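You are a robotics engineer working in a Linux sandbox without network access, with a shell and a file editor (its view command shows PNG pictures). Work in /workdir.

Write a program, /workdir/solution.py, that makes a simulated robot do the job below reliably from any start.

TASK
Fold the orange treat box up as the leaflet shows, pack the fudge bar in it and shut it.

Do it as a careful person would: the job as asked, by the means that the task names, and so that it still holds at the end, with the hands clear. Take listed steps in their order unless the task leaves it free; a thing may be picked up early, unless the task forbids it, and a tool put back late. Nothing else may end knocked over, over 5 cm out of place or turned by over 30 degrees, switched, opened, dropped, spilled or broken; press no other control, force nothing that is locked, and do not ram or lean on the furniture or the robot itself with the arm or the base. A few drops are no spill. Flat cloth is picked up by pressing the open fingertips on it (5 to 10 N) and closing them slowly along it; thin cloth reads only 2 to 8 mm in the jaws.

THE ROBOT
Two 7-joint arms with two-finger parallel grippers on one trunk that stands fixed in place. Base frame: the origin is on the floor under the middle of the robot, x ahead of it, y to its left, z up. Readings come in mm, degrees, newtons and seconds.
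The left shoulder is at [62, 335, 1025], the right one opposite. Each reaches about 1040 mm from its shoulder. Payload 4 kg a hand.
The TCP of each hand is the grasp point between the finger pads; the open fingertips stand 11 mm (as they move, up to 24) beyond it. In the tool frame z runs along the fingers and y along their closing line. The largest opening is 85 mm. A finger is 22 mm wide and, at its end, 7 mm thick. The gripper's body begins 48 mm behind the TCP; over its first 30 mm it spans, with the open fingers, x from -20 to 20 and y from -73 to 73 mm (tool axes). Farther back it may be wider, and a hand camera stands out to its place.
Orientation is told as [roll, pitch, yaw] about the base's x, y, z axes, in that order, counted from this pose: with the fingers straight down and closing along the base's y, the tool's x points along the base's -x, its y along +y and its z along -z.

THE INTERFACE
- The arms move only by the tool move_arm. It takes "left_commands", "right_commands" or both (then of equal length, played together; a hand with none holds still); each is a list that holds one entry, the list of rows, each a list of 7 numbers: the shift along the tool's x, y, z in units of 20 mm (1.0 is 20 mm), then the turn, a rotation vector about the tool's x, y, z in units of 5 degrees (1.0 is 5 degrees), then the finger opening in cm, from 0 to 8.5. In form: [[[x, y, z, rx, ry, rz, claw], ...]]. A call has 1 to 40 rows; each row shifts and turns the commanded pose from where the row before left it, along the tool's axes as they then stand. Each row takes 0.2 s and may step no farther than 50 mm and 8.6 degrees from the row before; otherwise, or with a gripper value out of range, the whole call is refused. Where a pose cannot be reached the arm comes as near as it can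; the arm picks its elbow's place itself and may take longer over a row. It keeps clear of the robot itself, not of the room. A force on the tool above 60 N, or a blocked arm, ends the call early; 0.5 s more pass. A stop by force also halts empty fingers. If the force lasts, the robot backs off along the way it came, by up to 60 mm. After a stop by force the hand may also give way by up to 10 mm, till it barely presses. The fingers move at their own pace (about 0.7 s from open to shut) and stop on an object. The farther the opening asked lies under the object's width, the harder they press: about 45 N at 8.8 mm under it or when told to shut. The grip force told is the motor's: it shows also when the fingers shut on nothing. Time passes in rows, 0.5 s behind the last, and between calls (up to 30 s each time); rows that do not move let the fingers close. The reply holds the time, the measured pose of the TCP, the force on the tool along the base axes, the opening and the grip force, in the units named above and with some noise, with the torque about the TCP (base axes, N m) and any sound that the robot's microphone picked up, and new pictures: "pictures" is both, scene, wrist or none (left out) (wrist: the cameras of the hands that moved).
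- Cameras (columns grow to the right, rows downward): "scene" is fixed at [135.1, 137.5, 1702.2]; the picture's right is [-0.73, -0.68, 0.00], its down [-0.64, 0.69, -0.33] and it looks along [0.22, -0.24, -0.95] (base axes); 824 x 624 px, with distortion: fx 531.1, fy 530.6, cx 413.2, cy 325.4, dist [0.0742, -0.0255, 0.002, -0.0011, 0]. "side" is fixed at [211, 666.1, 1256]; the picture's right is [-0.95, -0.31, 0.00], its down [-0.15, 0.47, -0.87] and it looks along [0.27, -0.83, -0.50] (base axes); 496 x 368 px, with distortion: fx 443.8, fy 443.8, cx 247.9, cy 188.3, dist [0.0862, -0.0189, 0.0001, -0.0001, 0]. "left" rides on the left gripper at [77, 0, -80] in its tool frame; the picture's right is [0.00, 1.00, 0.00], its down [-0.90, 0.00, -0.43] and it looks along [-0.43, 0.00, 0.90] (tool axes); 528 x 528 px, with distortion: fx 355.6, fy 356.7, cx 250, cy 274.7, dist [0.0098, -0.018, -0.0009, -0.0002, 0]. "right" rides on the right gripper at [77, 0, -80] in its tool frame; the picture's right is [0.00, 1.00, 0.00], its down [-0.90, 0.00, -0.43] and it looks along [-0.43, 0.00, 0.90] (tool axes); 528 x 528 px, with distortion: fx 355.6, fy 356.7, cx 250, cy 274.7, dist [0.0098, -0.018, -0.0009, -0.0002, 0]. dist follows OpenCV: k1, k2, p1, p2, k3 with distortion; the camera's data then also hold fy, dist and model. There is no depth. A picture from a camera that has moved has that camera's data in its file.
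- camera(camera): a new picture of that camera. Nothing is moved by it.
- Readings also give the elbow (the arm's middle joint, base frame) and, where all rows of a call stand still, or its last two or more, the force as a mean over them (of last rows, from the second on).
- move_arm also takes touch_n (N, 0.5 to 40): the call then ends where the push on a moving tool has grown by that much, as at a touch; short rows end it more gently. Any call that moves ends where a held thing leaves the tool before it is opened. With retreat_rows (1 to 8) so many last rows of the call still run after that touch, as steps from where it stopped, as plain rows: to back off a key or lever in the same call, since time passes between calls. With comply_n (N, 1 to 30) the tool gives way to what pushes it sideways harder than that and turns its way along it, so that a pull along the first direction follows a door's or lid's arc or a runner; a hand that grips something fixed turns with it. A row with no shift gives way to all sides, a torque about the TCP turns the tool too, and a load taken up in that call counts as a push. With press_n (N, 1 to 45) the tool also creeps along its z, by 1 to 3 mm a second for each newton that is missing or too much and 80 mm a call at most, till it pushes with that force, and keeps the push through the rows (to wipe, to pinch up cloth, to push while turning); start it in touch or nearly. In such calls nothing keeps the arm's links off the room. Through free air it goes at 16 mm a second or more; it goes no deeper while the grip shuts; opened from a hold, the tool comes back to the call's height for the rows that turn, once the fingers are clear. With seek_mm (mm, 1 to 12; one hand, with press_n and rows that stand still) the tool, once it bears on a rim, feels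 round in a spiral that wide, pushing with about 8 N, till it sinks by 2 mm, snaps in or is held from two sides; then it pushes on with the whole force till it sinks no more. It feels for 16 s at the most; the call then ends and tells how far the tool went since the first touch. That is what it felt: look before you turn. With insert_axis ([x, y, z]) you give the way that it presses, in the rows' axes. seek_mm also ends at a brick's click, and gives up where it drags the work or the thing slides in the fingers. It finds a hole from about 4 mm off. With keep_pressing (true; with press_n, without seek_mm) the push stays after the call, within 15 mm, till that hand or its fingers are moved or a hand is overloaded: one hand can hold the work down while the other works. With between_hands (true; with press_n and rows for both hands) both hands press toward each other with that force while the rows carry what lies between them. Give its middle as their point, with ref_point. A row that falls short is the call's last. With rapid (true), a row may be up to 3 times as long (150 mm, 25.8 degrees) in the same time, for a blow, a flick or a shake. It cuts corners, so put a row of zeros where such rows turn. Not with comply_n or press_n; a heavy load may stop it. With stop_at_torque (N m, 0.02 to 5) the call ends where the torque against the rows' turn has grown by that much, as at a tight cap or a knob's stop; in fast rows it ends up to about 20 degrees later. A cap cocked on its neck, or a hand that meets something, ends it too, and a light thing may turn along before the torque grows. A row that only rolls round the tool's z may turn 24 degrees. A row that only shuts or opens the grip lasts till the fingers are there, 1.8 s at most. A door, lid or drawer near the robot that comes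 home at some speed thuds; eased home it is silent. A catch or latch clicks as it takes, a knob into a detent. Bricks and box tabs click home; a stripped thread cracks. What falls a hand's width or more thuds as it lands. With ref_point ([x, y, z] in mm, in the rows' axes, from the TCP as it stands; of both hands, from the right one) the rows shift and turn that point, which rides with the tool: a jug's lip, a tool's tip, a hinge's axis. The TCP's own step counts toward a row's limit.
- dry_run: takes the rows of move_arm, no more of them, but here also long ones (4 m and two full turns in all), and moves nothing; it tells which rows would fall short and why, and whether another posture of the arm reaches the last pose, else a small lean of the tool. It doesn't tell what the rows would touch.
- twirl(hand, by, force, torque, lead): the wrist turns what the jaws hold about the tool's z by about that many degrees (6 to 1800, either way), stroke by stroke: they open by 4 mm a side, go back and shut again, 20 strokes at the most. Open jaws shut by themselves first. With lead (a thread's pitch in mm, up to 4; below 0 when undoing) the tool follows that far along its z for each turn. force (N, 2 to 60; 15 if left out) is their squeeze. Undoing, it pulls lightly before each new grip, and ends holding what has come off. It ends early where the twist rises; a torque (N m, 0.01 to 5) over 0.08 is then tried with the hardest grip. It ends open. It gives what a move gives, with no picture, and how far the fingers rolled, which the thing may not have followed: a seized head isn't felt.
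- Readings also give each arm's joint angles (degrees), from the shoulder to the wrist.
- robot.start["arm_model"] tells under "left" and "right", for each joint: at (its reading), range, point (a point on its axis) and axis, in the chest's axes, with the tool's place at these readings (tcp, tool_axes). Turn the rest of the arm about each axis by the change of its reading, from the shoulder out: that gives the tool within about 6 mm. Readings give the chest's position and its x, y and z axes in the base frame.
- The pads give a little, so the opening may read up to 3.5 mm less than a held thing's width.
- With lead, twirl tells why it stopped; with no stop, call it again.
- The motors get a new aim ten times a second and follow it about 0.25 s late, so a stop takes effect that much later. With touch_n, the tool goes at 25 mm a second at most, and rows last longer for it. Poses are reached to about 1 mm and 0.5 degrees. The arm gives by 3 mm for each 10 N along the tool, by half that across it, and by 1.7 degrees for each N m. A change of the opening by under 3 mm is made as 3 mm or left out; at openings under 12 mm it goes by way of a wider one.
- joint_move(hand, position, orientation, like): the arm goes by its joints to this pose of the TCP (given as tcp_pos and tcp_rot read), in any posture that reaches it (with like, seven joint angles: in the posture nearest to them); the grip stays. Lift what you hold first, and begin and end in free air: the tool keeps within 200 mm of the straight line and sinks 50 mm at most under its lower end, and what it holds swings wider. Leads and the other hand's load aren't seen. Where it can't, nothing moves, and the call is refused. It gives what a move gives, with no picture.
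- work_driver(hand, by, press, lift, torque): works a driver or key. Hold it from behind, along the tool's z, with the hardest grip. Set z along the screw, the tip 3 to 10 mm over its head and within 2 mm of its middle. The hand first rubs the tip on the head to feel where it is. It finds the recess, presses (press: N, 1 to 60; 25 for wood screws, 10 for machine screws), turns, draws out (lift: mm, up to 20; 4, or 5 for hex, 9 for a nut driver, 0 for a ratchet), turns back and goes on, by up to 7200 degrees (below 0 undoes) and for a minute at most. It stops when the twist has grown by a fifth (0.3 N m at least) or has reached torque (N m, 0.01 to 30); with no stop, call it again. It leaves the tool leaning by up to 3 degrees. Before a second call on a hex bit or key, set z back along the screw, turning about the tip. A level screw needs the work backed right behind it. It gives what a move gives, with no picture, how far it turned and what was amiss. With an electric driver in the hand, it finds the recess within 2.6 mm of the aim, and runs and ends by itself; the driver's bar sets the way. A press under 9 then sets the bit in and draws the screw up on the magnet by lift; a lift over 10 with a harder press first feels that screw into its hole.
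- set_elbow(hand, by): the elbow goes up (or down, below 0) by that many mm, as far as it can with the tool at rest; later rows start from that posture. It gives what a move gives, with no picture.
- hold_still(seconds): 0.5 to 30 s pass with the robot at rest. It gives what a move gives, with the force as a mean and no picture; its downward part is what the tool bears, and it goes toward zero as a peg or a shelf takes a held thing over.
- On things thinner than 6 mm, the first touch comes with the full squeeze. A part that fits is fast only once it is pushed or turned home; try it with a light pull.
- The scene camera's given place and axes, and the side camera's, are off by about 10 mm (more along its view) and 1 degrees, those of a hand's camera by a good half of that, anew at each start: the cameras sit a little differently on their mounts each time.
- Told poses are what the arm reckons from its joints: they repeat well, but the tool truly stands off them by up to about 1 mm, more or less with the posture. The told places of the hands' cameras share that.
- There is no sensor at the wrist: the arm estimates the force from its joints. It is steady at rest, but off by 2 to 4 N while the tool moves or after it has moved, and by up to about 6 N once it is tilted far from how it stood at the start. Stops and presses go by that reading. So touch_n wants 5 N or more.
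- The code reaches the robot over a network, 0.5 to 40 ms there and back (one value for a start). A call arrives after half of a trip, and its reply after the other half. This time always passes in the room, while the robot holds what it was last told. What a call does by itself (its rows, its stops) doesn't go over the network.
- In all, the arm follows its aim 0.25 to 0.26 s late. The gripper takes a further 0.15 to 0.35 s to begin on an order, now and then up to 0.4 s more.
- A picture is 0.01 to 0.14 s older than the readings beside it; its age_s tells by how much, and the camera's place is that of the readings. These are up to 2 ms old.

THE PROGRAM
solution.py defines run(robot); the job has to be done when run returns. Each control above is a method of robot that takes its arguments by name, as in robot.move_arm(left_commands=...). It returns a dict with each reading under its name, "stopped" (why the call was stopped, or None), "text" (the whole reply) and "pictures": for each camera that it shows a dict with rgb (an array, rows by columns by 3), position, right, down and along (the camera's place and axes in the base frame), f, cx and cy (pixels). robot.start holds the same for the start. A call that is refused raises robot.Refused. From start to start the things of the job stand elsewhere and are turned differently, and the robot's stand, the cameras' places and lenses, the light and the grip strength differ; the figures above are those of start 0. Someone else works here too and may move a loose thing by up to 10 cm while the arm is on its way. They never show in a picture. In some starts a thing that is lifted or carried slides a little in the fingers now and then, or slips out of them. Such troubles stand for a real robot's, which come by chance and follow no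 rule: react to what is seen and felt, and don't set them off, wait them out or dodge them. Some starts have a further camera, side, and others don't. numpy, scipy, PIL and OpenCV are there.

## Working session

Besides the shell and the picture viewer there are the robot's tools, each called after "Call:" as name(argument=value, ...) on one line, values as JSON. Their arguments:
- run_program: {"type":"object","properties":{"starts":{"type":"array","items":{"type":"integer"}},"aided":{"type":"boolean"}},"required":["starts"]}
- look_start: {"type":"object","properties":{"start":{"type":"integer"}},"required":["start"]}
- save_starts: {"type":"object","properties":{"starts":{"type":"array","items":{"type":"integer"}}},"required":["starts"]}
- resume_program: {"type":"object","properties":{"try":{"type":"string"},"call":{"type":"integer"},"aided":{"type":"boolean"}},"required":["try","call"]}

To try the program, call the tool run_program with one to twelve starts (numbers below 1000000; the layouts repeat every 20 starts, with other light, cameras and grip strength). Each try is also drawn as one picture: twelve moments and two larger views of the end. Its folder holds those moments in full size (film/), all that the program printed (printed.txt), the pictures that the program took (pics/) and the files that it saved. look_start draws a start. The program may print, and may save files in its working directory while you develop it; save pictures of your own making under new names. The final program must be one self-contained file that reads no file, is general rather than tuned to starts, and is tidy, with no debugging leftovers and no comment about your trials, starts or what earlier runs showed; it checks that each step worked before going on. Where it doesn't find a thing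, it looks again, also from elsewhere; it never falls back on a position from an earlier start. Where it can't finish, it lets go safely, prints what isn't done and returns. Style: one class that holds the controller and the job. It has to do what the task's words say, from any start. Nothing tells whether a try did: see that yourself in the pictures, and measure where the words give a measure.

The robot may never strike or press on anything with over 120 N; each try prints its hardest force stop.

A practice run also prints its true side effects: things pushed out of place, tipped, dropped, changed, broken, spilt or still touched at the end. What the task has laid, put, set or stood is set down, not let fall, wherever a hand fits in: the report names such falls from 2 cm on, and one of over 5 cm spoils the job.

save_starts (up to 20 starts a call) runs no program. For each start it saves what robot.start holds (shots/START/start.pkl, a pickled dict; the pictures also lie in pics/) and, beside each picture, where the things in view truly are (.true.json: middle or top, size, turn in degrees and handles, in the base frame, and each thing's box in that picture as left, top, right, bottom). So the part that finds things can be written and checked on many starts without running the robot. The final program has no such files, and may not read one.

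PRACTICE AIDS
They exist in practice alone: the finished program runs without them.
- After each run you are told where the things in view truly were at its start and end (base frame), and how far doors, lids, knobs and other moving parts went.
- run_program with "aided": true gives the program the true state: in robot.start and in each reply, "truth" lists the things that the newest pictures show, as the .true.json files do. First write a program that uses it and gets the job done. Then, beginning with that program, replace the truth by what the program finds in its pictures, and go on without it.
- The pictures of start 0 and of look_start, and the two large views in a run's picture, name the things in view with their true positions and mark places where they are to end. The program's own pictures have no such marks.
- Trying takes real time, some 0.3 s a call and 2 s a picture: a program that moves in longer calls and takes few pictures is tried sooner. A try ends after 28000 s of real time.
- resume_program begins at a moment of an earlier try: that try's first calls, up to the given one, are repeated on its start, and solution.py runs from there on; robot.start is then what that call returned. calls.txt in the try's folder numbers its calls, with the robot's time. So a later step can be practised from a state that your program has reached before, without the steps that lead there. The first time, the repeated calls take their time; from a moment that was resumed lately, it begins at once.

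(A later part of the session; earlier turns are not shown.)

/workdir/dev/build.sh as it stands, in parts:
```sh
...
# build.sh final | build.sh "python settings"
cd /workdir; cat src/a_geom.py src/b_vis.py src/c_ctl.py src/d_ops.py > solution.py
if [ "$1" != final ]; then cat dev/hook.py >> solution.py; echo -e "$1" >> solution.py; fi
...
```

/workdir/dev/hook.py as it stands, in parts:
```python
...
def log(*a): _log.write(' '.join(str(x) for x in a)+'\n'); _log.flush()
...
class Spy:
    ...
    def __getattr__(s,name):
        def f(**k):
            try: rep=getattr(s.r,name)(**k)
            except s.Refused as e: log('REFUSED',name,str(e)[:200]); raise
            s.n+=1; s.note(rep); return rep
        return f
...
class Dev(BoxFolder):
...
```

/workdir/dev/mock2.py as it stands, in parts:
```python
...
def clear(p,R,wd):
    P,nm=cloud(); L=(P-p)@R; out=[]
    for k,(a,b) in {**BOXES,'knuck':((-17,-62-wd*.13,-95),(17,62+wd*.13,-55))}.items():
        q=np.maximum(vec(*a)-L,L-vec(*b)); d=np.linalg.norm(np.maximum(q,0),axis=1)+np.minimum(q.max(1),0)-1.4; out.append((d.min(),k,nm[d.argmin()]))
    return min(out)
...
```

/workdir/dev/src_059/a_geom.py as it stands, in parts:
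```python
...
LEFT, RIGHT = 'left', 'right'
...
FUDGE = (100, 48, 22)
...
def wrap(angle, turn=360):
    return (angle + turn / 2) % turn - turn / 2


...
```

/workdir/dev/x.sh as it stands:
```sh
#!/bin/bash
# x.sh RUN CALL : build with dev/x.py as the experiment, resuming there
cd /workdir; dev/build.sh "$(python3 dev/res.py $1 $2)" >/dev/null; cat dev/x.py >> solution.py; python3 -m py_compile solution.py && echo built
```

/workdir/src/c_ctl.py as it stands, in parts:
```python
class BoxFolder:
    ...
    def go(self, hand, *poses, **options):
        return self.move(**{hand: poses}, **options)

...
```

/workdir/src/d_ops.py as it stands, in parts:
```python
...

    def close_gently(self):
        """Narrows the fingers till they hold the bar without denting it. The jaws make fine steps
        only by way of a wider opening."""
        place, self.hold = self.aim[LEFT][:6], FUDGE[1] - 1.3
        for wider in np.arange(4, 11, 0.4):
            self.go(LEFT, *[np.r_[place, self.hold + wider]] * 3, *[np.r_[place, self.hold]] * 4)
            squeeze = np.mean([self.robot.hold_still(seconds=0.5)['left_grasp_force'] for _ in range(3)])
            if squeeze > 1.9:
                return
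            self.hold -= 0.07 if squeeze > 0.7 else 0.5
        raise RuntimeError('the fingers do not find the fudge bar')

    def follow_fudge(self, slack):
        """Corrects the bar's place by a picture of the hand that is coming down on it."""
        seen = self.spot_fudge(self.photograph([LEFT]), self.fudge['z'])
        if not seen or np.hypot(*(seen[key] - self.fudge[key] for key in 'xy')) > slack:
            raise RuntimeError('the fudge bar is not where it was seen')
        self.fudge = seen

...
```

Call:
resume_program(try="071_start21", call=270)

```text
start 21: the program ran to its end; ended at 1253 s after 326 calls; force stops 0; side effects: none; picture: runs/074_start21/film.png
truly, at the start (base frame, mm): orange treat box middle [427.0, -17.0, 741.0], turned -173.0 degrees; fudge bar middle [330.0, 290.0, 751.0], turned 151.0 degrees; orange treat box inside top [427.0, -21.0, 743.0], turned -173.0 degrees; orange treat box back wall middle [436.0, -94.0, 741.0], turned to -0.0 degrees (shut 90.0, open 0.0); orange treat box lid middle [446.0, -168.0, 741.0], turned to -0.0 degrees (shut 90.0, open 0.0); orange treat box left back ear middle [543.0, -79.0, 741.0], turned to 0.0 degrees (shut 90.0, open 0.0); orange treat box left lid wing middle [540.0, -158.0, 741.0], turned to 0.0 degrees (shut 90.0, open 0.0); orange treat box right back ear middle [330.0, -106.0, 741.0], turned to 0.0 degrees (shut 90.0, open 0.0); orange treat box right lid wing middle [352.0, -181.0, 741.0], turned to 0.0 degrees (shut 90.0, open 0.0); orange treat box tuck flap middle [454.0, -240.0, 741.0], turned to -0.0 degrees (shut 90.0, open 0.0); orange treat box left outer wall middle [539.0, -3.0, 741.0], turned to -0.0 degrees (shut 90.0, open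 0.0); orange treat box right outer wall middle [315.0, -31.0, 741.0], turned to -0.0 degrees (shut 90.0, open 0.0); orange treat box left wall top middle [567.0, 0.0, 741.0], turned to 0.0 degrees (shut 90.0, open 0.0); orange treat box front wall middle [417.0, 59.0, 741.0], turned to 0.0 degrees (shut 90.0, open 0.0); orange treat box right wall top middle [287.0, -35.0, 741.0], turned to -0.0 degrees (shut 90.0, open 0.0); orange treat box left inner wall middle [594.0, 4.0, 741.0], turned to 0.0 degrees (shut 90.0, open 0.0)
truly, at the end (base frame, mm): orange treat box middle [491.0, -1.0, 741.0], turned -90.0 degrees; fudge bar middle [332.0, 289.0, 751.0], turned 152.0 degrees; orange treat box inside top [495.0, -1.0, 743.0], turned -90.0 degrees; orange treat box left front ear middle [461.0, 84.0, 765.0], turned to 89.4 degrees (shut 90.0, open 0.0); orange treat box left outer wall middle [491.0, 88.0, 766.0], turned to 89.4 degrees (shut 90.0, open 0.0); orange treat box left wall top middle [491.0, 85.0, 791.0], turned to 90.3 degrees (shut 90.0, open 0.0); orange treat box left inner wall middle [491.0, 81.0, 766.0], turned to 88.9 degrees (shut 90.0, open 0.0); orange treat box right lid wing middle [545.0, -95.0, 843.0], turned to 0.1 degrees (shut 90.0, open 0.0); orange treat box left back ear middle [521.0, 84.0, 765.0], turned to 89.4 degrees (shut 90.0, open 0.0); orange treat box right wall top middle [490.0, -86.0, 791.0], turned to 90.1 degrees (shut 90.0, open 0.0); orange treat box left lid wing middle [545.0, 94.0, 843.0], turned to -0.5 degrees (shut 90.0, open 0.0); orange treat box tuck flap middle [546.0, -1.0, 913.0], turned to 1.3 degrees (shut 90.0, open 0.0); orange treat box front wall middle [438.0, -1.0, 766.0], turned to 89.4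 degrees (shut 90.0, open 0.0); orange treat box right outer wall middle [490.0, -89.0, 766.0], turned to 89.4 degrees (shut 90.0, open 0.0); orange treat box right inner wall middle [490.0, -82.0, 766.0], turned to 89.1 degrees (shut 90.0, open 0.0); orange treat box lid middle [545.0, -1.0, 841.0], turned to -0.7 degrees (shut 90.0, open 0.0)
truly, parts that move: orange treat box back wall turns from 90 (shut) to 0 (open) degrees: -0 at the start, -0 to -0 on the way, -0 at the end; orange treat box lid turns from 90 (shut) to 0 (open) degrees: -0 at the start, -0.7 to -0 on the way, -0.7 at the end; orange treat box left back ear turns from 90 (shut) to 0 (open) degrees: 0 at the start, 0 to 89.4 on the way, 89.4 at the end; orange treat box left lid wing turns from 90 (shut) to 0 (open) degrees: 0 at the start, -0.5 to 0 on the way, -0.5 at the end; orange treat box right back ear turns from 90 (shut) to 0 (open) degrees: 0 at the start, 0 to 0 on the way, 0 at the end; orange treat box right lid wing turns from 90 (shut) to 0 (open) degrees: 0 at the start, 0 to 0.1 on the way, 0.1 at the end; orange treat box tuck flap turns from 90 (shut) to 0 (open) degrees: -0 at the start, -0 to 1.3 on the way, 1.3 at the end; orange treat box left outer wall turns from 90 (shut) to 0 (open) degrees: -0 at the start, -0 to 89.4 on the way, 89.4 at the end
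The box is folded, packed and shut.
```

```bash
cd /workdir && dev/L '^G|held' '' 500
```

```text
/workdir/runs/074_start21
G 47.1 : 1.2 1.0 0.6 0.6 1.3 1.8 0.8 1.1 2.0 1.6 0.4 2.5
G 47.1 46.8 46.5 : 0.8/1.8/5.8 1.6/1.0/1.8 1.2/1.9/2.0 1.3/0.8/2.2 1.6/0.8/1.9 1.6/1.6/11.1 0.0/0.0/0.2 0.0/0.1/0.1 0.1/0.0/0.1 0.1/0.1/0.1 0.1/0.1/0.1 0.1/0.0/0.1 0.1/0.2/0.1 0.1/0.2/0.1 0.1/0.0/0.1 0.1/0.0/0.1 0.1/0.1/0.1 0.0/0.1/0.2 0.0/0.0/0.1 0.0/0.1/0.1
G 46.9 : 0.1 0.0 0.1 0.1 0.0 0.2 0.1 0.0 0.1 0.1 0.0 0.2
G 47.1 46.5 : 0.1/0.1 0.1/0.3 0.1/0.1 0.0/0.0 0.0/0.1 0.0/0.0 0.0/0.0 0.2/0.1 0.0/0.1 0.1/0.0 0.0/0.1 0.0/0.1
G 46.7 : 0.1 0.1 0.1 0.0 0.1 0.0 0.1 0.1 0.1 0.1 0.1 0.1
```

```bash
cd /workdir && python3 - <<'EOF'
p='src/d_ops.py'; s=open(p).read()
old=s[s.index("    def close_gently"):s.index("    def follow_fudge")]
new='''    def close_gently(self):
        """Shuts the fingers just enough to hold the bar. The jaws stop only to a millimetre and drive on
        hard if they fall well short, so it takes some light touches till one comes out right."""
        place, self.hold = self.aim[LEFT][:6], FUDGE[1] - 0.9
        for touch in range(30):
            self.go(LEFT, np.r_[place, self.hold + 4], *[np.r_[place, self.hold]] * 3)
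            squeeze = np.mean([self.robot.hold_still(seconds=0.5)['left_grasp_force'] for _ in range(4)])
            if squeeze > 1.7:
                return
            self.hold -= 0.3 if squeeze < 0.3 or touch == 0 else 0.02
        raise RuntimeError('the fingers do not find the fudge bar')

'''
open(p,'w').write(s.replace(old,new))
EOF
cat > dev/x.py <<'EOF'
def work(s):
    p=s.aim[LEFT].copy(); rng=np.random.default_rng(2); q=p.copy(); R=[]
    def g(o,z=0,dx=0): return np.r_[q[0]+dx,q[1],q[2]+z,q[3:6],o]
    def tr(): return s.spy.seen['fudge bar']
    hs=s.spy.__getattr__('hold_still')
    def hold_still(**k): r=hs(**k); R.append(r['left_grasp_force']); return r
    s.spy.hold_still=hold_still
    for k in range(22):
        s.go(LEFT,*[g(62)]*2); t=tr(); q[:2]=t['centre'][:2]+rng.normal(size=2); q[5]=p[5]+wrap(t['yaw']-p[5],180)+rng.normal()*0.7
        s.go(LEFT,*[g(85 if k%2 else 68)]*2,g(68),g(56)); R.clear()
        s.close_gently(); h=s.hold
        s.go(LEFT,g(h,13),step=7); z0=tr()['centre'][2]
        s.go(LEFT,g(h,13,100),g(h,63,100),g(h,63),g(h,13),step=25); z1=tr()['centre'][2]
        F=np.mean([hs(seconds=0.5)['left_grasp_force'] for _ in range(4)])
        s.go(LEFT,g(h),step=4); log('G',np.reshape(R,(-1,4)).mean(1),f'{h:.2f} after {F:.1f}',z0,z1,tr()['tilt'])
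    s.go(LEFT,*[g(62)]*2)
Dev.work=work
EOF
dev/x.sh 071_start21 270
```

```text
built
```

Call:
resume_program(try="071_start21", call=270, aided=true)

```text
start 21: the program ran to its end; ended at 1329 s after 504 calls; force stops 0; side effects: none; picture: runs/075_start21/film.png
truly, at the start (base frame, mm): orange treat box middle [427.0, -17.0, 741.0], turned -173.0 degrees; fudge bar middle [330.0, 290.0, 751.0], turned 151.0 degrees; orange treat box inside top [427.0, -21.0, 743.0], turned -173.0 degrees; orange treat box back wall middle [436.0, -94.0, 741.0], turned to -0.0 degrees (shut 90.0, open 0.0); orange treat box lid middle [446.0, -168.0, 741.0], turned to -0.0 degrees (shut 90.0, open 0.0); orange treat box left back ear middle [543.0, -79.0, 741.0], turned to 0.0 degrees (shut 90.0, open 0.0); orange treat box left lid wing middle [540.0, -158.0, 741.0], turned to 0.0 degrees (shut 90.0, open 0.0); orange treat box right back ear middle [330.0, -106.0, 741.0], turned to 0.0 degrees (shut 90.0, open 0.0); orange treat box right lid wing middle [352.0, -181.0, 741.0], turned to 0.0 degrees (shut 90.0, open 0.0); orange treat box tuck flap middle [454.0, -240.0, 741.0], turned to -0.0 degrees (shut 90.0, open 0.0); orange treat box left outer wall middle [539.0, -3.0, 741.0], turned to -0.0 degrees (shut 90.0, open 0.0); orange treat box right outer wall middle [315.0, -31.0, 741.0], turned to -0.0 degrees (shut 90.0, open 0.0); orange treat box left wall top middle [567.0, 0.0, 741.0], turned to 0.0 degrees (shut 90.0, open 0.0); orange treat box front wall middle [417.0, 59.0, 741.0], turned to 0.0 degrees (shut 90.0, open 0.0); orange treat box right wall top middle [287.0, -35.0, 741.0], turned to -0.0 degrees (shut 90.0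, open 0.0); orange treat box left inner wall middle [594.0, 4.0, 741.0], turned to 0.0 degrees (shut 90.0, open 0.0)
truly, at the end (base frame, mm): orange treat box middle [491.0, -1.0, 741.0], turned -90.0 degrees; fudge bar middle [333.0, 276.0, 751.0], turned 157.0 degrees; orange treat box inside top [495.0, -1.0, 743.0], turned -90.0 degrees; orange treat box left front ear middle [461.0, 84.0, 765.0], turned to 89.4 degrees (shut 90.0, open 0.0); orange treat box left outer wall middle [491.0, 88.0, 766.0], turned to 89.4 degrees (shut 90.0, open 0.0); orange treat box left wall top middle [491.0, 85.0, 791.0], turned to 90.3 degrees (shut 90.0, open 0.0); orange treat box left inner wall middle [491.0, 81.0, 766.0], turned to 88.9 degrees (shut 90.0, open 0.0); orange treat box right lid wing middle [545.0, -95.0, 843.0], turned to 0.1 degrees (shut 90.0, open 0.0); orange treat box left back ear middle [521.0, 84.0, 765.0], turned to 89.4 degrees (shut 90.0, open 0.0); orange treat box left lid wing middle [545.0, 94.0, 843.0], turned to -0.5 degrees (shut 90.0, open 0.0); orange treat box right wall top middle [490.0, -86.0, 791.0], turned to 90.1 degrees (shut 90.0, open 0.0); orange treat box front wall middle [438.0, -1.0, 766.0], turned to 89.4 degrees (shut 90.0, open 0.0); orange treat box tuck flap middle [546.0, -1.0, 913.0], turned to 1.3 degrees (shut 90.0, open 0.0); orange treat box right outer wall middle [490.0, -89.0, 766.0], turned to 89.4 degrees (shut 90.0, open 0.0); orange treat box right inner wall middle [490.0, -82.0, 766.0], turned to 89.1 degrees (shut 90.0, open 0.0); orange treat box lid middle [545.0, -1.0, 841.0], turned to -0.7 degrees (shut 90.0, open 0.0)
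truly, parts that move: orange treat box back wall turns from 90 (shut) to 0 (open) degrees: -0 at the start, -0 to -0 on the way, -0 at the end; orange treat box lid turns from 90 (shut) to 0 (open) degrees: -0 at the start, -0.7 to -0 on the way, -0.7 at the end; orange treat box left back ear turns from 90 (shut) to 0 (open) degrees: 0 at the start, 0 to 89.4 on the way, 89.4 at the end; orange treat box left lid wing turns from 90 (shut) to 0 (open) degrees: 0 at the start, -0.5 to 0 on the way, -0.5 at the end; orange treat box right back ear turns from 90 (shut) to 0 (open) degrees: 0 at the start, 0 to 0 on the way, 0 at the end; orange treat box right lid wing turns from 90 (shut) to 0 (open) degrees: 0 at the start, 0 to 0.1 on the way, 0.1 at the end; orange treat box tuck flap turns from 90 (shut) to 0 (open) degrees: -0 at the start, -0 to 1.3 on the way, 1.3 at the end; orange treat box left outer wall turns from 90 (shut) to 0 (open) degrees: -0 at the start, -0 to 89.4 on the way, 89.4 at the end
The box is folded, packed and shut.
```

```bash
cd /workdir && dev/L '^G|held' '' 500
```

```text
/workdir/runs/075_start21
G [1.5 2.2] 46.80 after 2.1 763.0 763.0 0
G [1.4 2.1] 46.80 after 2.0 764.0 764.0 0
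G [1.1 1.3 1.9] 46.78 after 1.8 765.0 763.0 0
G [1.1 2.1] 46.80 after 1.9 764.0 763.0 0
G [1.3 1. 2.2] 46.78 after 1.7 764.0 763.0 0
G [0.9 0.7 1.7] 46.78 after 1.7 764.0 764.0 0
G [1.4 1.8] 46.80 after 1.8 764.0 764.0 0
G [0.9 1. 1.7 0.8 1.5 1.1 2.2] 46.70 after 2.3 764.0 763.0 0
G [1.3 0.8 1.9] 46.78 after 1.8 764.0 763.0 0
G [1.5 0.8 1.7 1.1 2. ] 46.74 after 1.7 763.0 763.0 0
G [1.8] 47.10 after 1.5 764.0 763.0 0
G [1.4 1.1 1.3 0.8 2. ] 46.74 after 1.8 764.0 764.0 0
G [1. 2.2] 46.80 after 1.9 763.0 763.0 0
G [0.3 1.7] 46.80 after 1.3 764.0 764.0 0
G [0.8 1.9] 46.80 after 2.1 763.0 763.0 0
G [1.1 2. ] 46.80 after 1.4 764.0 763.0 0
G [0.8 1.8] 46.80 after 1.8 764.0 764.0 0
G [1.2 0.8 0.7 1.9] 46.76 after 2.0 764.0 764.0 0
G [1.1 2.2] 46.80 after 1.9 763.0 763.0 0
G [1.2 0.6 1.7] 46.78 after 1.4 764.0 764.0 0
G [0.8 2. ] 46.80 after 1.7 764.0 764.0 0
G [0.6 1.8] 46.80 after 1.8 763.0 763.0 0
```

```bash
cd /workdir && cat dev/build.sh && wc -l src/*.py dev/hook.py && cat src/a_geom.py src/b_vis.py
```

```text
#!/bin/bash
# build.sh final | build.sh "python settings"
cd /workdir; cat src/a_geom.py src/b_vis.py src/c_ctl.py src/d_ops.py > solution.py
if [ "$1" != final ]; then cat dev/hook.py >> solution.py; echo -e "$1" >> solution.py; fi
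python3 -m py_compile solution.py && python3 -m pyflakes solution.py 2>/dev/null | head; echo built
  185 src/a_geom.py
  162 src/b_vis.py
  322 src/c_ctl.py
  686 src/d_ops.py
  114 dev/hook.py
 1469 total
"""Folds the flat treat box up, packs the fudge bar in it and shuts it.

Lengths are in mm, angles in degrees. The box frame lies on the table under the middle of the
box's floor: x runs to the right, y toward the lid. Side 1 is the right one, side -1 the left.

A hand pose is [x, y, z of the fingertips, lean toward x, lean toward y, yaw, opening].
A state is a dict of the box's place, its hinge angles and the hand cameras' mounting errors.
"""
import collections
import itertools
import re

import cv2
import numpy as np
from scipy.spatial.transform import Rotation

LEFT, RIGHT = 'left', 'right'
HAND = {-1: LEFT, 1: RIGHT}
SHOULDER = {LEFT: (62, 335), RIGHT: (62, -335)}
POSTURE = [0, 20, -25, 88, 10, 74]      # elbow up, wrist unbent; the last joint is added to it
WRIST_REACH = (290, 700)                # least and most, from the shoulder
FINGERS_DOWN = np.diag([-1.0, 1.0, -1.0])
MOUNT = {hand: [(hand, k) for k in range(6)] for hand in HAND.values()}
MOUNT_SPREAD = {key: spread for keys in MOUNT.values() for key, spread in zip(keys, (4, 4, 8, 0.4, 0.4, 0.4))}

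CARD = 2.8                              # thickness
FUDGE = (100, 48, 22)
PLACE = ('x', 'y', 'yaw')
SQUARE = -90                            # the box's yaw with its lid away from the robot
WORK_DEPTH = 400                        # of the strip along the table's edge that the work keeps to
RAISING_Y = -70                         # where the front and back walls are raised
FOLDING_PLACE = (487, 0)                # where both arms have room for the later folds
TRIES = 5                               # at each step
CELL = 4                                # of the table map
MAP_X, MAP_Y = np.arange(100, 900, CELL), np.arange(-560, 480, CELL)


def vec(*values):
    return np.array(values, float)


def sin(angle):
    return np.sin(np.radians(angle))


def cos(angle):
    return np.cos(np.radians(angle))


def bearing(x, y):
    return np.degrees(np.arctan2(y, x))


def wrap(angle, turn=360):
    return (angle + turn / 2) % turn - turn / 2


def arc(start, end, step):
    """Angles from just past start to end, at most step apart."""
    return np.linspace(start, end, int(np.ceil(abs(end - start) / step)) + 1)[1:]


def rotation(x, y, z):
    """The matrix of a rotation vector."""
    return cv2.Rodrigues(np.radians(vec(x, y, z)))[0]


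# ---------------------------------------------------------------------------------- the hands

def tip_length(opening):
    """How far the fingertips stand beyond the TCP."""
    return np.sqrt(57.5 ** 2 - (opening / 2 - 5.5) ** 2) - 33


def tool_axes(pose):
    return rotation(-pose[4], pose[3], 0) @ rotation(0, 0, pose[5]) @ FINGERS_DOWN


def tcp(pose):
    return pose[:3] - tool_axes(pose)[:, 2] * tip_length(pose[6])


def easy_yaw(hand, place):
    """The yaw at which the last joint is in the middle of its range."""
    return bearing(*(place[:2] - vec(*SHOULDER[hand]))) + (180 if hand == LEFT else -180)


def row(start, end):
    """The move_arm row that leads from one pose to the next."""
    axes = tool_axes(start).T
    turn = Rotation.from_matrix(axes @ tool_axes(end)).as_rotvec(degrees=True)
    return np.r_[axes @ (tcp(end) - tcp(start)) / 20, turn / 5, end[6] / 10].tolist()


# ------------------------------------------------------------------------------------ the box

def cut_panels():
    """The flat blank: each panel's parent, hinge point, outward direction and outline."""
    def mirrored(half):
        return half + [(-x, y) for x, y in reversed(half) if x]

    def upright(half):
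        return half + [(x, -y) for x, y in reversed(half)]

    panels = {
        'floor': (None, (0, 0), (0, 0), mirrored([(88.2, -52.5), (88.2, 52.5)])),
        'front': ('floor', (0, -52.5), (0, -1),
                  mirrored([(85, -52.5), (85, -101.5), (11, -101.5), (8, -94), (0, -90.5)])),
        'back': ('floor', (0, 52.5), (0, 1), mirrored([(85, 52.5), (85, 101.6)])),
        'lid': ('back', (0, 101.6), (0, 1), mirrored([(77, 101.6), (77, 203.2)])),
        'tuck': ('lid', (0, 203.2), (0, 1),
                 mirrored([(72.5, 203.2), (72.5, 226), (69.8, 236), (62.5, 243.3), (52.5, 246)])),
    }
    ear = [(85, 55.5), (130, 55.5), (133, 58.5), (133, 83.5), (109.5, 98.2), (85, 99.3)]
    for side, name in HAND.items():
        for part, parent, hinge, outline in (
                ('front ear', 'front', 85, [(x, -y) for x, y in ear]),
                ('back ear', 'back', 85, ear),
                ('outer', 'floor', 88.2, upright([(88.2, 54), (137.3, 54)])),
                ('top', name + ' outer', 137.3, upright([(137.3, 50.5), (144.2, 50)])),
                ('inner', name + ' top', 144.2, upright([
                    (144.2, 50), (191.6, 46.5), (191.6, 38), (194.3, 35.5), (194.3, 19.5), (191.6, 17)])),
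                ('wing', 'lid', 77, [
                    (77, 103), (88, 108), (99, 116.5), (110, 131.5), (116.6, 148), (116.6, 184), (77, 196.5)])):
            panels[f'{name} {part}'] = (
                parent, (side * hinge, 0), (side, 0), [(side * x, y) for x, y in outline])
    return {name: (parent, vec(*hinge, 0), vec(*outward, 0), np.array(outline, float))
            for name, (parent, hinge, outward, outline) in panels.items()}


def rim_samples(spacing=4):
    """Points along the panels' outlines: the panel's number, the place and the outward normal."""
    samples = []
    for number, (*_, outline) in enumerate(PANELS.values()):
        sense = np.sign(cv2.contourArea(outline.astype(np.float32), True))
        for start, end in zip(outline, np.roll(outline, -1, 0)):
            length = np.linalg.norm(end - start)
            along, count = (end - start) / length, int(length / spacing)
            samples += [(number, *(start + along * length * (k + 0.5) / count), 0,
                         sense * along[1], -sense * along[0], 0) for k in range(count)]
    samples = np.array(samples)
    return samples[:, 0].astype(int), samples[:, 1:4], samples[:, 4:]


PANELS = cut_panels()
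HINGES = list(PANELS)[1:]
SLABS = [np.array([(x, y, z) for x, y in outline for z in (-CARD / 2, CARD / 2)])
         for *_, outline in PANELS.values()]
RIM_PANEL, RIM_POINT, RIM_NORMAL = rim_samples()


def panel_frames(state):
    """The rotations and shifts that take each panel from the flat drawing to the base frame."""
    frames = {'floor': (rotation(0, 0, state['yaw']), vec(state['x'], state['y'], state['z'] + CARD / 2))}
    for name in HINGES:
        parent, hinge, outward, _ = PANELS[name]
        turn = rotation(outward[1] * state[name], -outward[0] * state[name], 0)
        axes, shift = frames[parent]
        frames[name] = axes @ turn, shift + axes @ (hinge - turn @ hinge)
    return [np.array(part) for part in zip(*frames.values())]


def box_solids(state):
    return [slab @ axes.T + shift for slab, axes, shift in zip(SLABS, *panel_frames(state))]


def fudge_solids(state):
    corners = np.array(list(itertools.product((-0.5, 0.5), (-0.5, 0.5), (0, 1)))) * FUDGE
    return [corners @ rotation(0, 0, state['yaw']).T + (state['x'], state['y'], state['z'])]


def filled(shape, outlines):
    """A mask with the convex hulls of these sets of (column, row) points filled in."""
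    mask = np.zeros(shape, np.uint8)
    for points in outlines:
        hull = cv2.convexHull(np.round(np.clip(points, -3000, 3000) * 16).astype(np.int32))
        cv2.fillConvexPoly(mask, hull, 1, shift=4)
    return mask


def footprint(solids):
    """The cells of the table map that lie under these solids."""
    return filled((len(MAP_Y), len(MAP_X)), [(s[:, :2] - (MAP_X[0], MAP_Y[0])) / CELL for s in solids])


# ------------------------------------------------------------------------------- the pictures

def table_colour(picture):
    """The colour of the table in a picture that shows much of it."""
    rgb = picture['rgb'][::4, ::4].astype(np.float32) + 4
    return np.median(rgb[rgb[..., 2] >= np.percentile(rgb[..., 2], 65)], axis=0)


def read_picture(hand, picture, white):
    """Adds to a hand camera's picture which of its pixels are card, fudge wrapper or bare table."""
    rgb = picture['rgb'].astype(np.float32) + 4
    r, g, b = np.log(cv2.GaussianBlur(rgb, (0, 0), 0.8) / white).transpose(2, 0, 1)
    card = (r - b > 0.75) & (r - g > 0.33) & (r > -2)
    fudge = (b - g > 0.16) & (b > -1.7)
    light = (b > -1.3) & (r - b < 0.4) & ~fudge
    view = dict(picture, hand=hand, blue=rgb[..., 2] / white[2].item(),
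                axes=np.array([picture[k] for k in ('right', 'down', 'along')], float))
    for name, mask in (('card', card), ('fudge', fudge), ('light', light)):
        view[name] = mask.astype(np.float32)
    return view


def project(view, state, points):
    """The pixels at which a view shows these points of the base frame."""
    mount = [state[key] for key in MOUNT[view['hand']]]
    local = ((points - view['position']) @ view['axes'].T - mount[:3]) @ rotation(*mount[3:])
    depth = np.maximum(local[..., 2], 1)
    x, y = local[..., 0] / depth, local[..., 1] / depth
    k1, k2, p1, p2, k3 = view['dist']
    r2 = np.minimum(x * x + y * y, 1.3)
    gain = 1 + r2 * (k1 + r2 * (k2 + r2 * k3)) + 2 * np.clip(p1 * y + p2 * x, -0.01, 0.01)
    return np.stack([view['f'] * (x * gain + p2 * r2) + view['cx'],
                     view['fy'] * (y * gain + p1 * r2) + view['cy']], -1)


def sample(image, pixels):
    pixels = np.clip(pixels, -1e4, 1e4).astype(np.float32)
    return cv2.remap(image, pixels[..., 0], pixels[..., 1], cv2.INTER_LINEAR)


def silhouette(view, state, solids, shrink=1):
    pixels = (project(view, state, np.vstack(solids)) + 0.5) / shrink - 0.5
    shape = [size // shrink for size in view['blue'].shape]
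    return filled(shape, np.split(pixels, np.cumsum([len(s) for s in solids[:-1]], dtype=int)))


def misfit(views, state):
    """The share of a band along the box's silhouette that shows table inside it or card outside."""
    wrong = seen = 0
    for view in views:
        mask = silhouette(view, state, box_solids(state))
        inside, outside = (abs(cv2.distanceTransform(part, cv2.DIST_L2, 3) - 12) < 6 for part in (mask, 1 - mask))
        wrong += view['light'][inside].sum() + view['card'][outside].sum()
        seen += (view['light'] + view['card'])[inside | outside].sum()
    return wrong / max(seen, 3000)


def map_table(views, state, height=0):
    """For each cell of a level plane, the share of views that show card, fudge and bare table, and
    its brightness in blue."""
    cells = np.stack([*np.meshgrid(MAP_X, MAP_Y), np.full((len(MAP_Y), len(MAP_X)), state['z'] + height)], -1)
    pixels = [project(view, state, cells) for view in views]
    votes = {name: sum(sample(view[name], at) for view, at in zip(views, pixels))
             for name in ('card', 'fudge', 'light')}
    shares = {name: count / np.maximum(sum(votes.values()), 1) for name, count in votes.items()}
    blue = np.array([sample(view['blue'], at) for view, at in zip(views, pixels)])
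    return dict(shares, blue=blue.sum(0) / np.maximum((blue > 0).sum(0), 1))


def match_outline(evidence, solids, state, yaws):
    """The place and yaw at which a shape fills most of what the map shows of it and is bare
    around; with a score from 0 to 1."""
    half, best = 70, dict(score=-np.inf)
    padded = cv2.copyMakeBorder(evidence, half, half, half, half, cv2.BORDER_CONSTANT)
    for yaw in yaws:
        parts = solids(dict(state, x=0, y=0, yaw=yaw))
        inside = filled((2 * half + 1,) * 2, [s[:, :2] / CELL + half for s in parts])
        ring = cv2.dilate(inside, np.ones((9, 9), np.uint8)) - inside
        scores = cv2.matchTemplate(padded, np.float32(inside / inside.sum() - ring / ring.sum()), cv2.TM_CCORR)
        _, score, _, (column, line) = cv2.minMaxLoc(scores)
        if score > best['score']:
            best = dict(score=score, x=float(MAP_X[column]), y=float(MAP_Y[line]), yaw=float(yaw))
    return best.pop('score'), best


def search(views, state, solids, colour, grids, shrink=2, inertia=1):
    """Tries each grid of values in turn and keeps those whose silhouette holds most of a colour.
    A change has to gain inertia pixels for each mm or degree."""
    evidence = [cv2.resize(2 * view[colour] - view['light'] - view['card'], None, fx=1 / shrink, fy=1 / shrink,
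                           interpolation=cv2.INTER_AREA) for view in views]
    expected = state

    def merit(trial, keys):
        parts = solids(trial)
        held = sum(np.vdot(silhouette(view, trial, parts, shrink), e) for view, e in zip(views, evidence))
        return held * shrink ** 2 - inertia * sum(abs(trial[key] - expected[key]) for key in keys)

    for grid in grids:
        trials = [state] + [{**state, **dict(zip(grid, values))} for values in itertools.product(*grid.values())]
        state = max(trials, key=lambda trial: merit(trial, grid))
    return state


def match_edges(view, state, reach):
    """Pairs the points on the box's silhouette with the card's edges up to reach pixels away.
    Gives the paired points' panels, places, normals in the picture and edge pixels, and the
    number of points that should have had an edge."""
    axes, shifts = panel_frames(state)
    axes = axes[RIM_PANEL]
    points = np.einsum('nij,nj->ni', axes, RIM_POINT) + shifts[RIM_PANEL]
    outward, face = np.einsum('nij,nj->ni', axes, RIM_NORMAL), axes[:, :, 2]
    pixels = project(view, state, points)
    along, out, up = (project(view, state, points + step) - pixels
                      for step in (np.cross(face, outward), outward, face))
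    normal = along[:, ::-1] * (1, -1) / np.maximum(np.linalg.norm(along, axis=1), 1e-6)[:, None]
    normal *= np.sign((normal * out).sum(1))[:, None]
    lift = np.sign((normal * up).sum(1))[:, None] * CARD / 2
    pixels += lift * up

    mask = silhouette(view, state, box_solids(state))
    free = ~sample(mask, pixels[:, None] + normal[:, None] * vec(2.5, 4, 7)[:, None]).any(1)
    offsets = np.arange(-reach - 5, reach + 5.1, 0.5)
    line = pixels[:, None] + normal[:, None] * offsets[:, None]
    blue, card, light = (sample(view[name], line) for name in ('blue', 'card', 'light'))
    middle = np.arange(10, len(offsets) - 10)
    slope = np.gradient(cv2.GaussianBlur(blue, (5, 1), 0), axis=1)
    is_edge = (np.maximum(card[:, middle - 5], card[:, middle - 10]) * light[:, middle + 6] > 0.4) & (
        slope[:, middle] >= np.maximum(slope[:, middle - 1], slope[:, middle + 1]))
    strength = slope[:, middle] * is_edge / (1 + (offsets[middle] / reach) ** 2)
    found = np.flatnonzero(free & (strength.max(1) > 0.015))
    peak = middle[strength[found].argmax(1)]
    before, at, after = (slope[found, peak + k] for k in (-1, 0, 1))
    offset = offsets[peak] + 0.25 * (after - before) / np.maximum(2 * at - before - after, 1e-6)
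    in_sight = free & ((card + light)[:, [0, -1]].min(1) > 0.5)
    return (RIM_PANEL[found], RIM_POINT[found] + lift[found] * (0, 0, 1), normal[found],
            pixels[found] + normal[found] * offset[:, None]), max(in_sight.sum(), len(found))


def fit(views, state, spread, reaches=(12, 8, 5, 3, 3)):
    """Adjusts the values named in spread, each by about that much at most, till the box's
    silhouette lies on the card's edges. Gives the state and the share of the outline that fits."""
    keys, expected = list(spread), state
    stiffness = 1 / vec(*spread.values()) ** 2
    for reach in reaches:
        matches, counts = zip(*(match_edges(view, state, reach) for view in views))

        def misses(trial):
            axes, shifts = panel_frames(trial)
            return np.concatenate([
                ((project(view, trial, np.einsum('nij,nj->ni', axes[panel], point) + shifts[panel]) - edge)
                 * normal).sum(1) for view, (panel, point, normal, edge) in zip(views, matches)])

        miss = misses(state)
        slopes = np.array([(misses({**state, key: state[key] + 0.1}) - miss) / 0.1 for key in keys])
        drift, step = vec(*(state[key] - expected[key] for key in keys)), np.zeros(len(keys))
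        for _ in range(4):
            weighted = slopes / (1 + ((miss + step @ slopes) * 3 / reach) ** 2)
            step = -np.linalg.solve(weighted @ slopes.T + np.diag(stiffness), weighted @ miss + stiffness * drift)
        state = {**state, **{key: state[key] + change for key, change in zip(keys, step)}}
    return state, (abs(misses(state)) < 1.5).sum() / max(sum(counts), 60)
```

```bash
cd /workdir && cat src/c_ctl.py
```

```text
class BoxFolder:
    """The controller and the job. A step that goes wrong raises RuntimeError."""

    def __init__(self, robot):
        self.robot, self.reply = robot, robot.start
        self.aim = {hand: vec(0, 0, 0, 0, 0, 0, 85) for hand in HAND.values()}
        self.state = dict.fromkeys([*HINGES, *MOUNT[LEFT], *MOUNT[RIGHT]], 0.0)
        self.state.update(x=400.0, y=0.0, z=740.0, yaw=SQUARE)      # first guesses, to be measured
        self.table = dict.fromkeys(HAND.values(), self.state['z'])  # its height as each arm reckons it
        self.edge = None            # x of the table's near edge
        self.bare = None            # map of the free table
        self.fudge = None           # its x, y, z and yaw
        self.hold = None            # the opening at which the fingers hold it gently
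        self.place = None           # where the box is to stand for the next steps
        self.white = {}             # the table's colour in each camera
        self.views = []
        self.doubted = vec(0, 0, 0)   # the box's place when a picture last seemed to belie it
        self.calibrated = False
        self.clicks = 0             # heard so far
        self.creased = set()        # the sides that are ready to be rolled over
        self.clicked = set()        # the sides whose tabs have clicked home
        self.loose = HINGES         # the hinges that no lock holds
        self.tries = collections.Counter()
        self.task = 'finding the box and the fudge bar'
        self.read_aims()

    # ------------------------------------------------------------------------------- moving

    def measured(self, hand):
        """The pose in which the hand stands, with the yaw and opening in keeping with its aim."""
        pose = self.aim[hand].copy()
        axes = Rotation.from_euler('xyz', self.reply[hand + '_tcp_rot'], degrees=True).as_matrix() @ FINGERS_DOWN
        sideways = max(np.hypot(*axes[:2, 2]), 1e-9)
        pose[3:5] = -axes[:2, 2] / sideways * bearing(-axes[2, 2], sideways)
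        upright = rotation(pose[4], -pose[3], 0) @ axes @ FINGERS_DOWN
        pose[5] += wrap(bearing(*upright[:2, 0]) - pose[5])
        pose[:3] = self.reply[hand + '_tcp_pos'] + axes[:, 2] * tip_length(pose[6])
        return pose

    def read_aims(self):
        self.aim = {hand: self.measured(hand) for hand in self.aim}

    def force(self, hand):
        return np.array(self.reply[hand + '_wrist_force'], float)

    def table_pose(self, hand, point, lean=(0, 0), yaw=0, opening=0):
        """A pose from a point of the base frame whose z counts from the table."""
        point = vec(point[0], point[1], point[2] + self.table[hand])
        easy = easy_yaw(hand, point)
        return vec(*point, *lean, easy + wrap(yaw - easy), opening)

    def pose(self, hand, point, lean=(0, 0), spin=0, opening=0, tool_point=(0, 0, 0), box=None):
        """The pose that has a point of the tool, counted from between the fingertips, at a point of
        the box frame. At spin 0 the camera is toward the box's front, at 90 toward its right."""
        box = box or self.state
        axes = rotation(0, 0, box['yaw'])
        pose = self.table_pose(hand, axes @ vec(*point) + (box['x'], box['y'], 0), axes[:2, :2] @ vec(*lean),
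                               spin + box['yaw'] - SQUARE, opening)
        pose[:3] -= tool_axes(pose) @ vec(*tool_point)
        return pose

    def move(self, left=(), right=(), step=35, turn=8, carrying=False, **options):
        """Leads the hands through lists of poses, in rows of at most step and turn. Card that slides
        from the fingers is no reason to stop. Tells whether a touch ended the move."""
        paths = {hand: list(path) for hand, path in ((LEFT, left), (RIGHT, right)) if len(path)}
        tracks = {hand: [self.aim[hand]] for hand in paths}
        for k in range(max(map(len, paths.values()))):
            legs = {hand: (tracks[hand][-1], path[min(k, len(path) - 1)]) for hand, path in paths.items()}
            count = max(max(1, np.linalg.norm(b[:3] - a[:3]) / step, np.linalg.norm(tcp(b) - tcp(a)) / 48,
                            (np.linalg.norm(b[3:5] - a[3:5]) + abs(b[5] - a[5])) / turn) for a, b in legs.values())
            for hand, (a, b) in legs.items():
                tracks[hand] += list(np.linspace(a, b, int(np.ceil(count)) + 1)[1:])
        total = len(next(iter(tracks.values()))) - 1
        for first in range(0, total, 40):
            last = min(first + 40, total)
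            rows = {hand + '_commands': [[row(*track[k:k + 2]) for k in range(first, last)]]
                    for hand, track in tracks.items()}
            self.reply = self.robot.move_arm(**rows, **options)
            self.clicks += self.reply['text'].count('click')
            stopped, short = self.reply['stopped'], 'out of reach' in self.reply['text']
            if not stopped and not short:
                self.aim.update({hand: track[last] for hand, track in tracks.items()})
                continue
            number = re.search(r'row (\d+)', self.reply['text'])
            reached = min(first + int(number.group(1)), last) if number else last
            rest = {hand: tracks[hand][reached:] if hand in tracks else [aim] for hand, aim in self.aim.items()}
            self.aim.update({hand: rest[hand][0] for hand in rest})
            self.aim.update({hand: self.measured(hand) for hand in (rest if stopped else tracks)})
            if stopped and 'held thing' in stopped and not carrying:
                return self.move(**rest, step=step, turn=turn, **options)
            if stopped and 'touch_n' in options:
                return True
            raise RuntimeError(stopped or 'a pose is out of reach')
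        return False

    def go(self, hand, *poses, **options):
        return self.move(**{hand: poses}, **options)

    def approach(self, **paths):
        """Turns the hands where they are and brings them over the box."""
        self.move(**{hand: [np.r_[self.aim[hand][:5], path[0][5:]]] for hand, path in paths.items()})
        self.move(**paths)
        self.check_box(list(paths))

    def take_posture(self, hand, pose):
        """Goes by the joints into the standard posture at a pose in free air."""
        last_joint = (easy_yaw(hand, pose) - pose[5]) * (1 if hand == LEFT else -1)
        orientation = Rotation.from_matrix(tool_axes(pose) @ FINGERS_DOWN).as_euler('xyz', degrees=True)
        self.reply = self.robot.joint_move(hand=hand, position=tcp(pose).tolist(), orientation=orientation.tolist(),
                                           like=POSTURE + [float(last_joint)])
        self.aim[hand] = pose
        if self.reply['stopped']:
            self.read_aims()
            raise RuntimeError(self.reply['stopped'])

    def lookouts(self, x, y, apart=130, height=270):
        """The poses from which the hands' cameras look at a spot from its left and right."""
        return {hand: self.table_pose(hand, (x, y - side * apart, height), (0, -side * 12), side * 90, 85)
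                for side, hand in HAND.items()}

    def withdraw(self, poses):
        """Lifts both hands and brings them to these poses."""
        paths = {}
        for hand, pose in poses.items():
            lifted = self.aim[hand].copy()
            lifted[2] = max(lifted[2], self.table[hand] + 150)
            paths[hand] = [lifted, np.r_[pose[:5], lifted[5], pose[6]]]
        try:
            self.move(**paths)
        except RuntimeError:
            if min(aim[2] for aim in self.aim.values()) < self.state['z'] + 140:
                raise
        for hand, pose in poses.items():
            self.take_posture(hand, pose)

    def let_go(self):
        """Opens the fingers a little and draws each hand back along them."""
        for hand in sorted(self.aim, key=lambda hand: -self.aim[hand][2]):
            pose = self.measured(hand)
            if pose[2] < self.table[hand] + 200:
                pose[2] += 3
                pose[6] = min(85, self.reply[hand + '_width'] + 16)
                away = np.r_[pose[:3] - tool_axes(pose)[:, 2] * 50 + (0, 0, 30), pose[3:]]
                try:
                    self.go(hand, *[pose] * 4, away, step=15)
                except (RuntimeError, self.robot.Refused):
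                    pass

    def feel_table(self, poses):
        """Lowers the shut fingertips at these poses on the table and notes its height."""
        def at(heights):
            return {hand: [np.r_[pose[:2], heights[hand], pose[3:]]] for hand, pose in poses.items()}

        self.move(**at({hand: self.table[hand] + 20 for hand in poses}))
        if not self.move(**at({hand: self.table[hand] - 25 for hand in poses}), step=3, touch_n=7):
            raise RuntimeError('the table is not where it was seen')
        self.move(**at({hand: self.aim[hand][2] - 4 for hand in poses}), step=2)
        for hand in poses:
            self.table[hand] = self.measured(hand)[2]
        self.state['z'] = np.mean(list(self.table.values()))
        self.move(**at({hand: self.table[hand] + 40 for hand in poses}))

    # ------------------------------------------------------------------------------ looking

    def photograph(self, hands=(LEFT, RIGHT)):
        pictures = {hand: self.robot.camera(camera=hand)['pictures'][hand] for hand in hands}
        return [read_picture(hand, picture, self.white.setdefault(hand, table_colour(picture)))
                for hand, picture in pictures.items()]

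    def box_has_moved(self, hands):
        return misfit(self.photograph(hands), self.state) > 0.11

    def check_box(self, hands):
        """Makes sure that the box is still where it was seen, unless a full look has just borne that out."""
        place = vec(self.state['x'], self.state['y'], self.state['yaw'])
        if np.linalg.norm(place - self.doubted) > 6 and self.box_has_moved(hands):
            self.doubted = place
            raise RuntimeError('the box is not where it was seen')
        self.doubted = vec(0, 0, 0)

    def survey(self):
        """Finds the blank, the fudge bar and the free table."""
        height = self.state['z'] + 340
        self.move(**{hand: [np.r_[aim[:2], max(aim[2], height), aim[3:]]] for hand, aim in self.aim.items()})
        poses = self.lookouts(400, 0, 320, 340)
        for hand in sorted(poses, key=lambda hand: np.linalg.norm(poses[hand][:2] - self.aim[hand][:2])):
            self.take_posture(hand, poses[hand])
        views = self.photograph()
        for x, y in ((330, -80), (540, -80), (400, 100), (400, -220)):
            self.withdraw(self.lookouts(x, y, 130, 320))
            views += self.photograph()
            if self.find_blank(views, z=10):
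                break
        else:
            raise RuntimeError('the flat box is nowhere to be seen')
        self.table = dict.fromkeys(self.table, self.state['z'])
        self.views = views
        seen = map_table(views, self.state)
        blank = footprint(box_solids(self.state))
        lines = abs(MAP_Y) < 300
        top = np.median(np.maximum(seen['blue'], 0.6 * blank)[lines], axis=0)
        self.edge = MAP_X[3 + np.convolve(np.minimum(top, 0.8), [1] * 4 + [-1] * 4, 'valid')[:80].argmax()] + CELL / 2
        self.find_fudge()
        movable = cv2.dilate(blank | footprint(fudge_solids(self.fudge)), np.ones((11, 11), np.uint8))
        self.bare = (((seen['blue'] > 0.5) & (seen['card'] < 0.2) | (movable > 0)) & (MAP_X > self.edge)
                     & (MAP_X < self.edge + WORK_DEPTH)).astype(np.uint8)
        room = cv2.distanceTransform(self.bare & (1 - movable), cv2.DIST_L2, 3) * CELL
        spots = {}
        for side, hand in HAND.items():
            lines, columns = np.nonzero((room > 25) & (side * (MAP_Y[:, None] + 70) < -100) & (MAP_X > 360))
            best = np.hypot(MAP_X[columns] - 420, MAP_Y[lines] + 70 + side * 120).argmin()
            spots[hand] = self.table_pose(hand, (MAP_X[columns[best]], MAP_Y[lines[best]], 150), yaw=side * 90)
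        self.move(**{hand: [pose] for hand, pose in spots.items()})
        self.feel_table(spots)
        self.look()

    def find_blank(self, views, **spread):
        """Looks for the flat blank all over the table, and roughly fits the cameras' mounts to it."""
        seen = map_table(views, self.state)
        score, place = match_outline(seen['card'] - seen['light'], box_solids, self.state, range(-180, 180, 5))
        state, share = fit(views, {**self.state, **place}, dict(MOUNT_SPREAD, x=20, y=20, yaw=8, **spread),
                           (14, 10, 6, 4, 3, 3))
        found = score > 1 and share > 0.6
        if found:
            self.state = state
        return found

    def calibrate(self):
        """Fits the cameras' mounts to pictures of the flat blank, taken with the hands turned
        every way."""
        views = list(self.views)
        x, y = np.clip(np.vstack(box_solids(self.state)).mean(0)[:2], (380, -140), (460, -30))
        for turn in (100, 200):
            self.move(**{hand: [self.table_pose(
                hand, (x - 60 * sin(turn), y - side * 135, 290),
                (-10 * sin(turn), -side * 5), side * (90 + turn), 85)] for side, hand in HAND.items()})
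            views += self.photograph()
        state, share = fit(views, self.state, dict(MOUNT_SPREAD, x=10, y=10, yaw=3), (16, 12, 9, 6, 4, 3, 2, 2))
        self.calibrated = share > 0.75
        if self.calibrated:
            self.state = state

    def look(self, expected=None):
        """Takes the hands out of the way and finds how the box stands. Expected holds the angles
        that the last step should have left."""
        for back, height in ((20, 270), (50, 330), (-10, 270)):
            self.withdraw(self.lookouts(min(self.state['x'] - back, 540), np.clip(self.state['y'], -170, 100),
                                        height=height))
            self.views = self.photograph()
            if not self.calibrated:
                self.find_blank(self.views)
                return
            state, share = self.estimate(expected or {})
            if share > 0.7:
                break
            self.state = {**self.state, **{key: state[key] for key in PLACE}}
        else:
            raise RuntimeError('the box cannot be made out; it may have tipped over')
        self.state = state
        if self.tuck_is_in():           # only from behind does a small gap under the lid show
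            self.go(LEFT, self.pose(LEFT, (-20, 95, 160), (0, 0), 180, 85))
            self.views += self.photograph([LEFT])
            self.state = search(self.views, {**self.state, 'lid': 91}, box_solids, 'card',
                                [{'lid': range(60, 91)}], inertia=100)

    def estimate(self, expected):
        """Fits the box's place and hinges to the last pictures, searching more widely if the outline
        does not fit. Gives the state and the share of the outline that fits."""
        def around(state, reach, count, *keys):
            return {key: state[key] + np.linspace(-reach, reach, count) for key in keys}

        def sweeps(hinges):
            pairs = [(PANELS[hinge][0], hinge) for hinge in hinges if PANELS[hinge][0] in hinges and 'ear' not in hinge]
            return [*(dict.fromkeys(pair, range(0, 110, 12)) for pair in pairs),
                    *({hinge: range(-20, 125, 5)} for hinge in hinges)]

        def settle(state, grids, inertia):
            state = search(self.views, state, box_solids, 'card', grids, 2, inertia)
            return fit(self.views, state, {'x': 5, 'y': 5, 'yaw': 2, **{
                hinge: 6 if hinge in bent or abs(state[hinge]) > 8 else 0.1 for hinge in self.loose}})

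        expected = {hinge: angle for hinge, angle in expected.items() if hinge in self.loose}
        guess = {**self.state, **expected}
        bent = [hinge for hinge in self.loose if hinge in expected or abs(guess[hinge]) > 8]
        state, _ = settle(guess, [*sweeps(expected), around(guess, 12, 7, 'x', 'y'), around(guess, 6, 7, 'yaw')], 8)
        state, share = settle(state, sweeps(bent), 2)
        if share < 0.8:
            for reach in (120, 40, 15):
                guess = search(self.views, guess, box_solids, 'card', [
                    around(guess, reach, 9, 'x', 'y'), around(guess, reach / 2.5, 11, 'yaw'), *sweeps(expected)], 4, 3)
            state, share = max((state, share), settle(state, sweeps(self.loose), 4), settle(guess, sweeps(bent), 4),
                               key=lambda result: result[1])
        return state, share

    def spot_fudge(self, views, level=None):
        """Where the pictures show the fudge bar, or None. One picture needs the level of its underside."""
        state = dict(self.state, z=level or self.state['z'])
        seen = map_table(views, state, FUDGE[2] - 4)
        score, place = match_outline(seen['fudge'], fudge_solids, state, range(-90, 90, 15))
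        if score < 0.2:
            return None
        state.update(place)
        may_lean = not level and np.hypot(*(state[key] - self.state[key] for key in 'xy')) < 130
        levels = [{'z': state['z'] + vec(0, 15, 25, 35, 45)}] if may_lean else []
        for reach in (12, 6, 3, 2):
            grids = [{key: state[key] + np.linspace(-reach, reach, 7)} for key in PLACE]
            state = search(views, state, fudge_solids, 'fudge', grids, 1)
            state = search(views, dict(state, z=level or self.state['z']), fudge_solids, 'fudge', levels, 1, 25)
        return {key: state[key] for key in (*PLACE, 'z')}

    def find_fudge(self):
        """Finds the fudge bar in the last pictures, or else from other places."""
        views = self.views
        for x, y in ((400, 130), (560, 100), (330, 0), (520, -150), (None, None)):
            self.fudge = self.spot_fudge(views)
            if self.fudge:
                return
            if x is None:
                raise RuntimeError('the fudge bar is nowhere to be seen')
            self.withdraw(self.lookouts(x, y, 170, 330))
            views = self.photograph()
```

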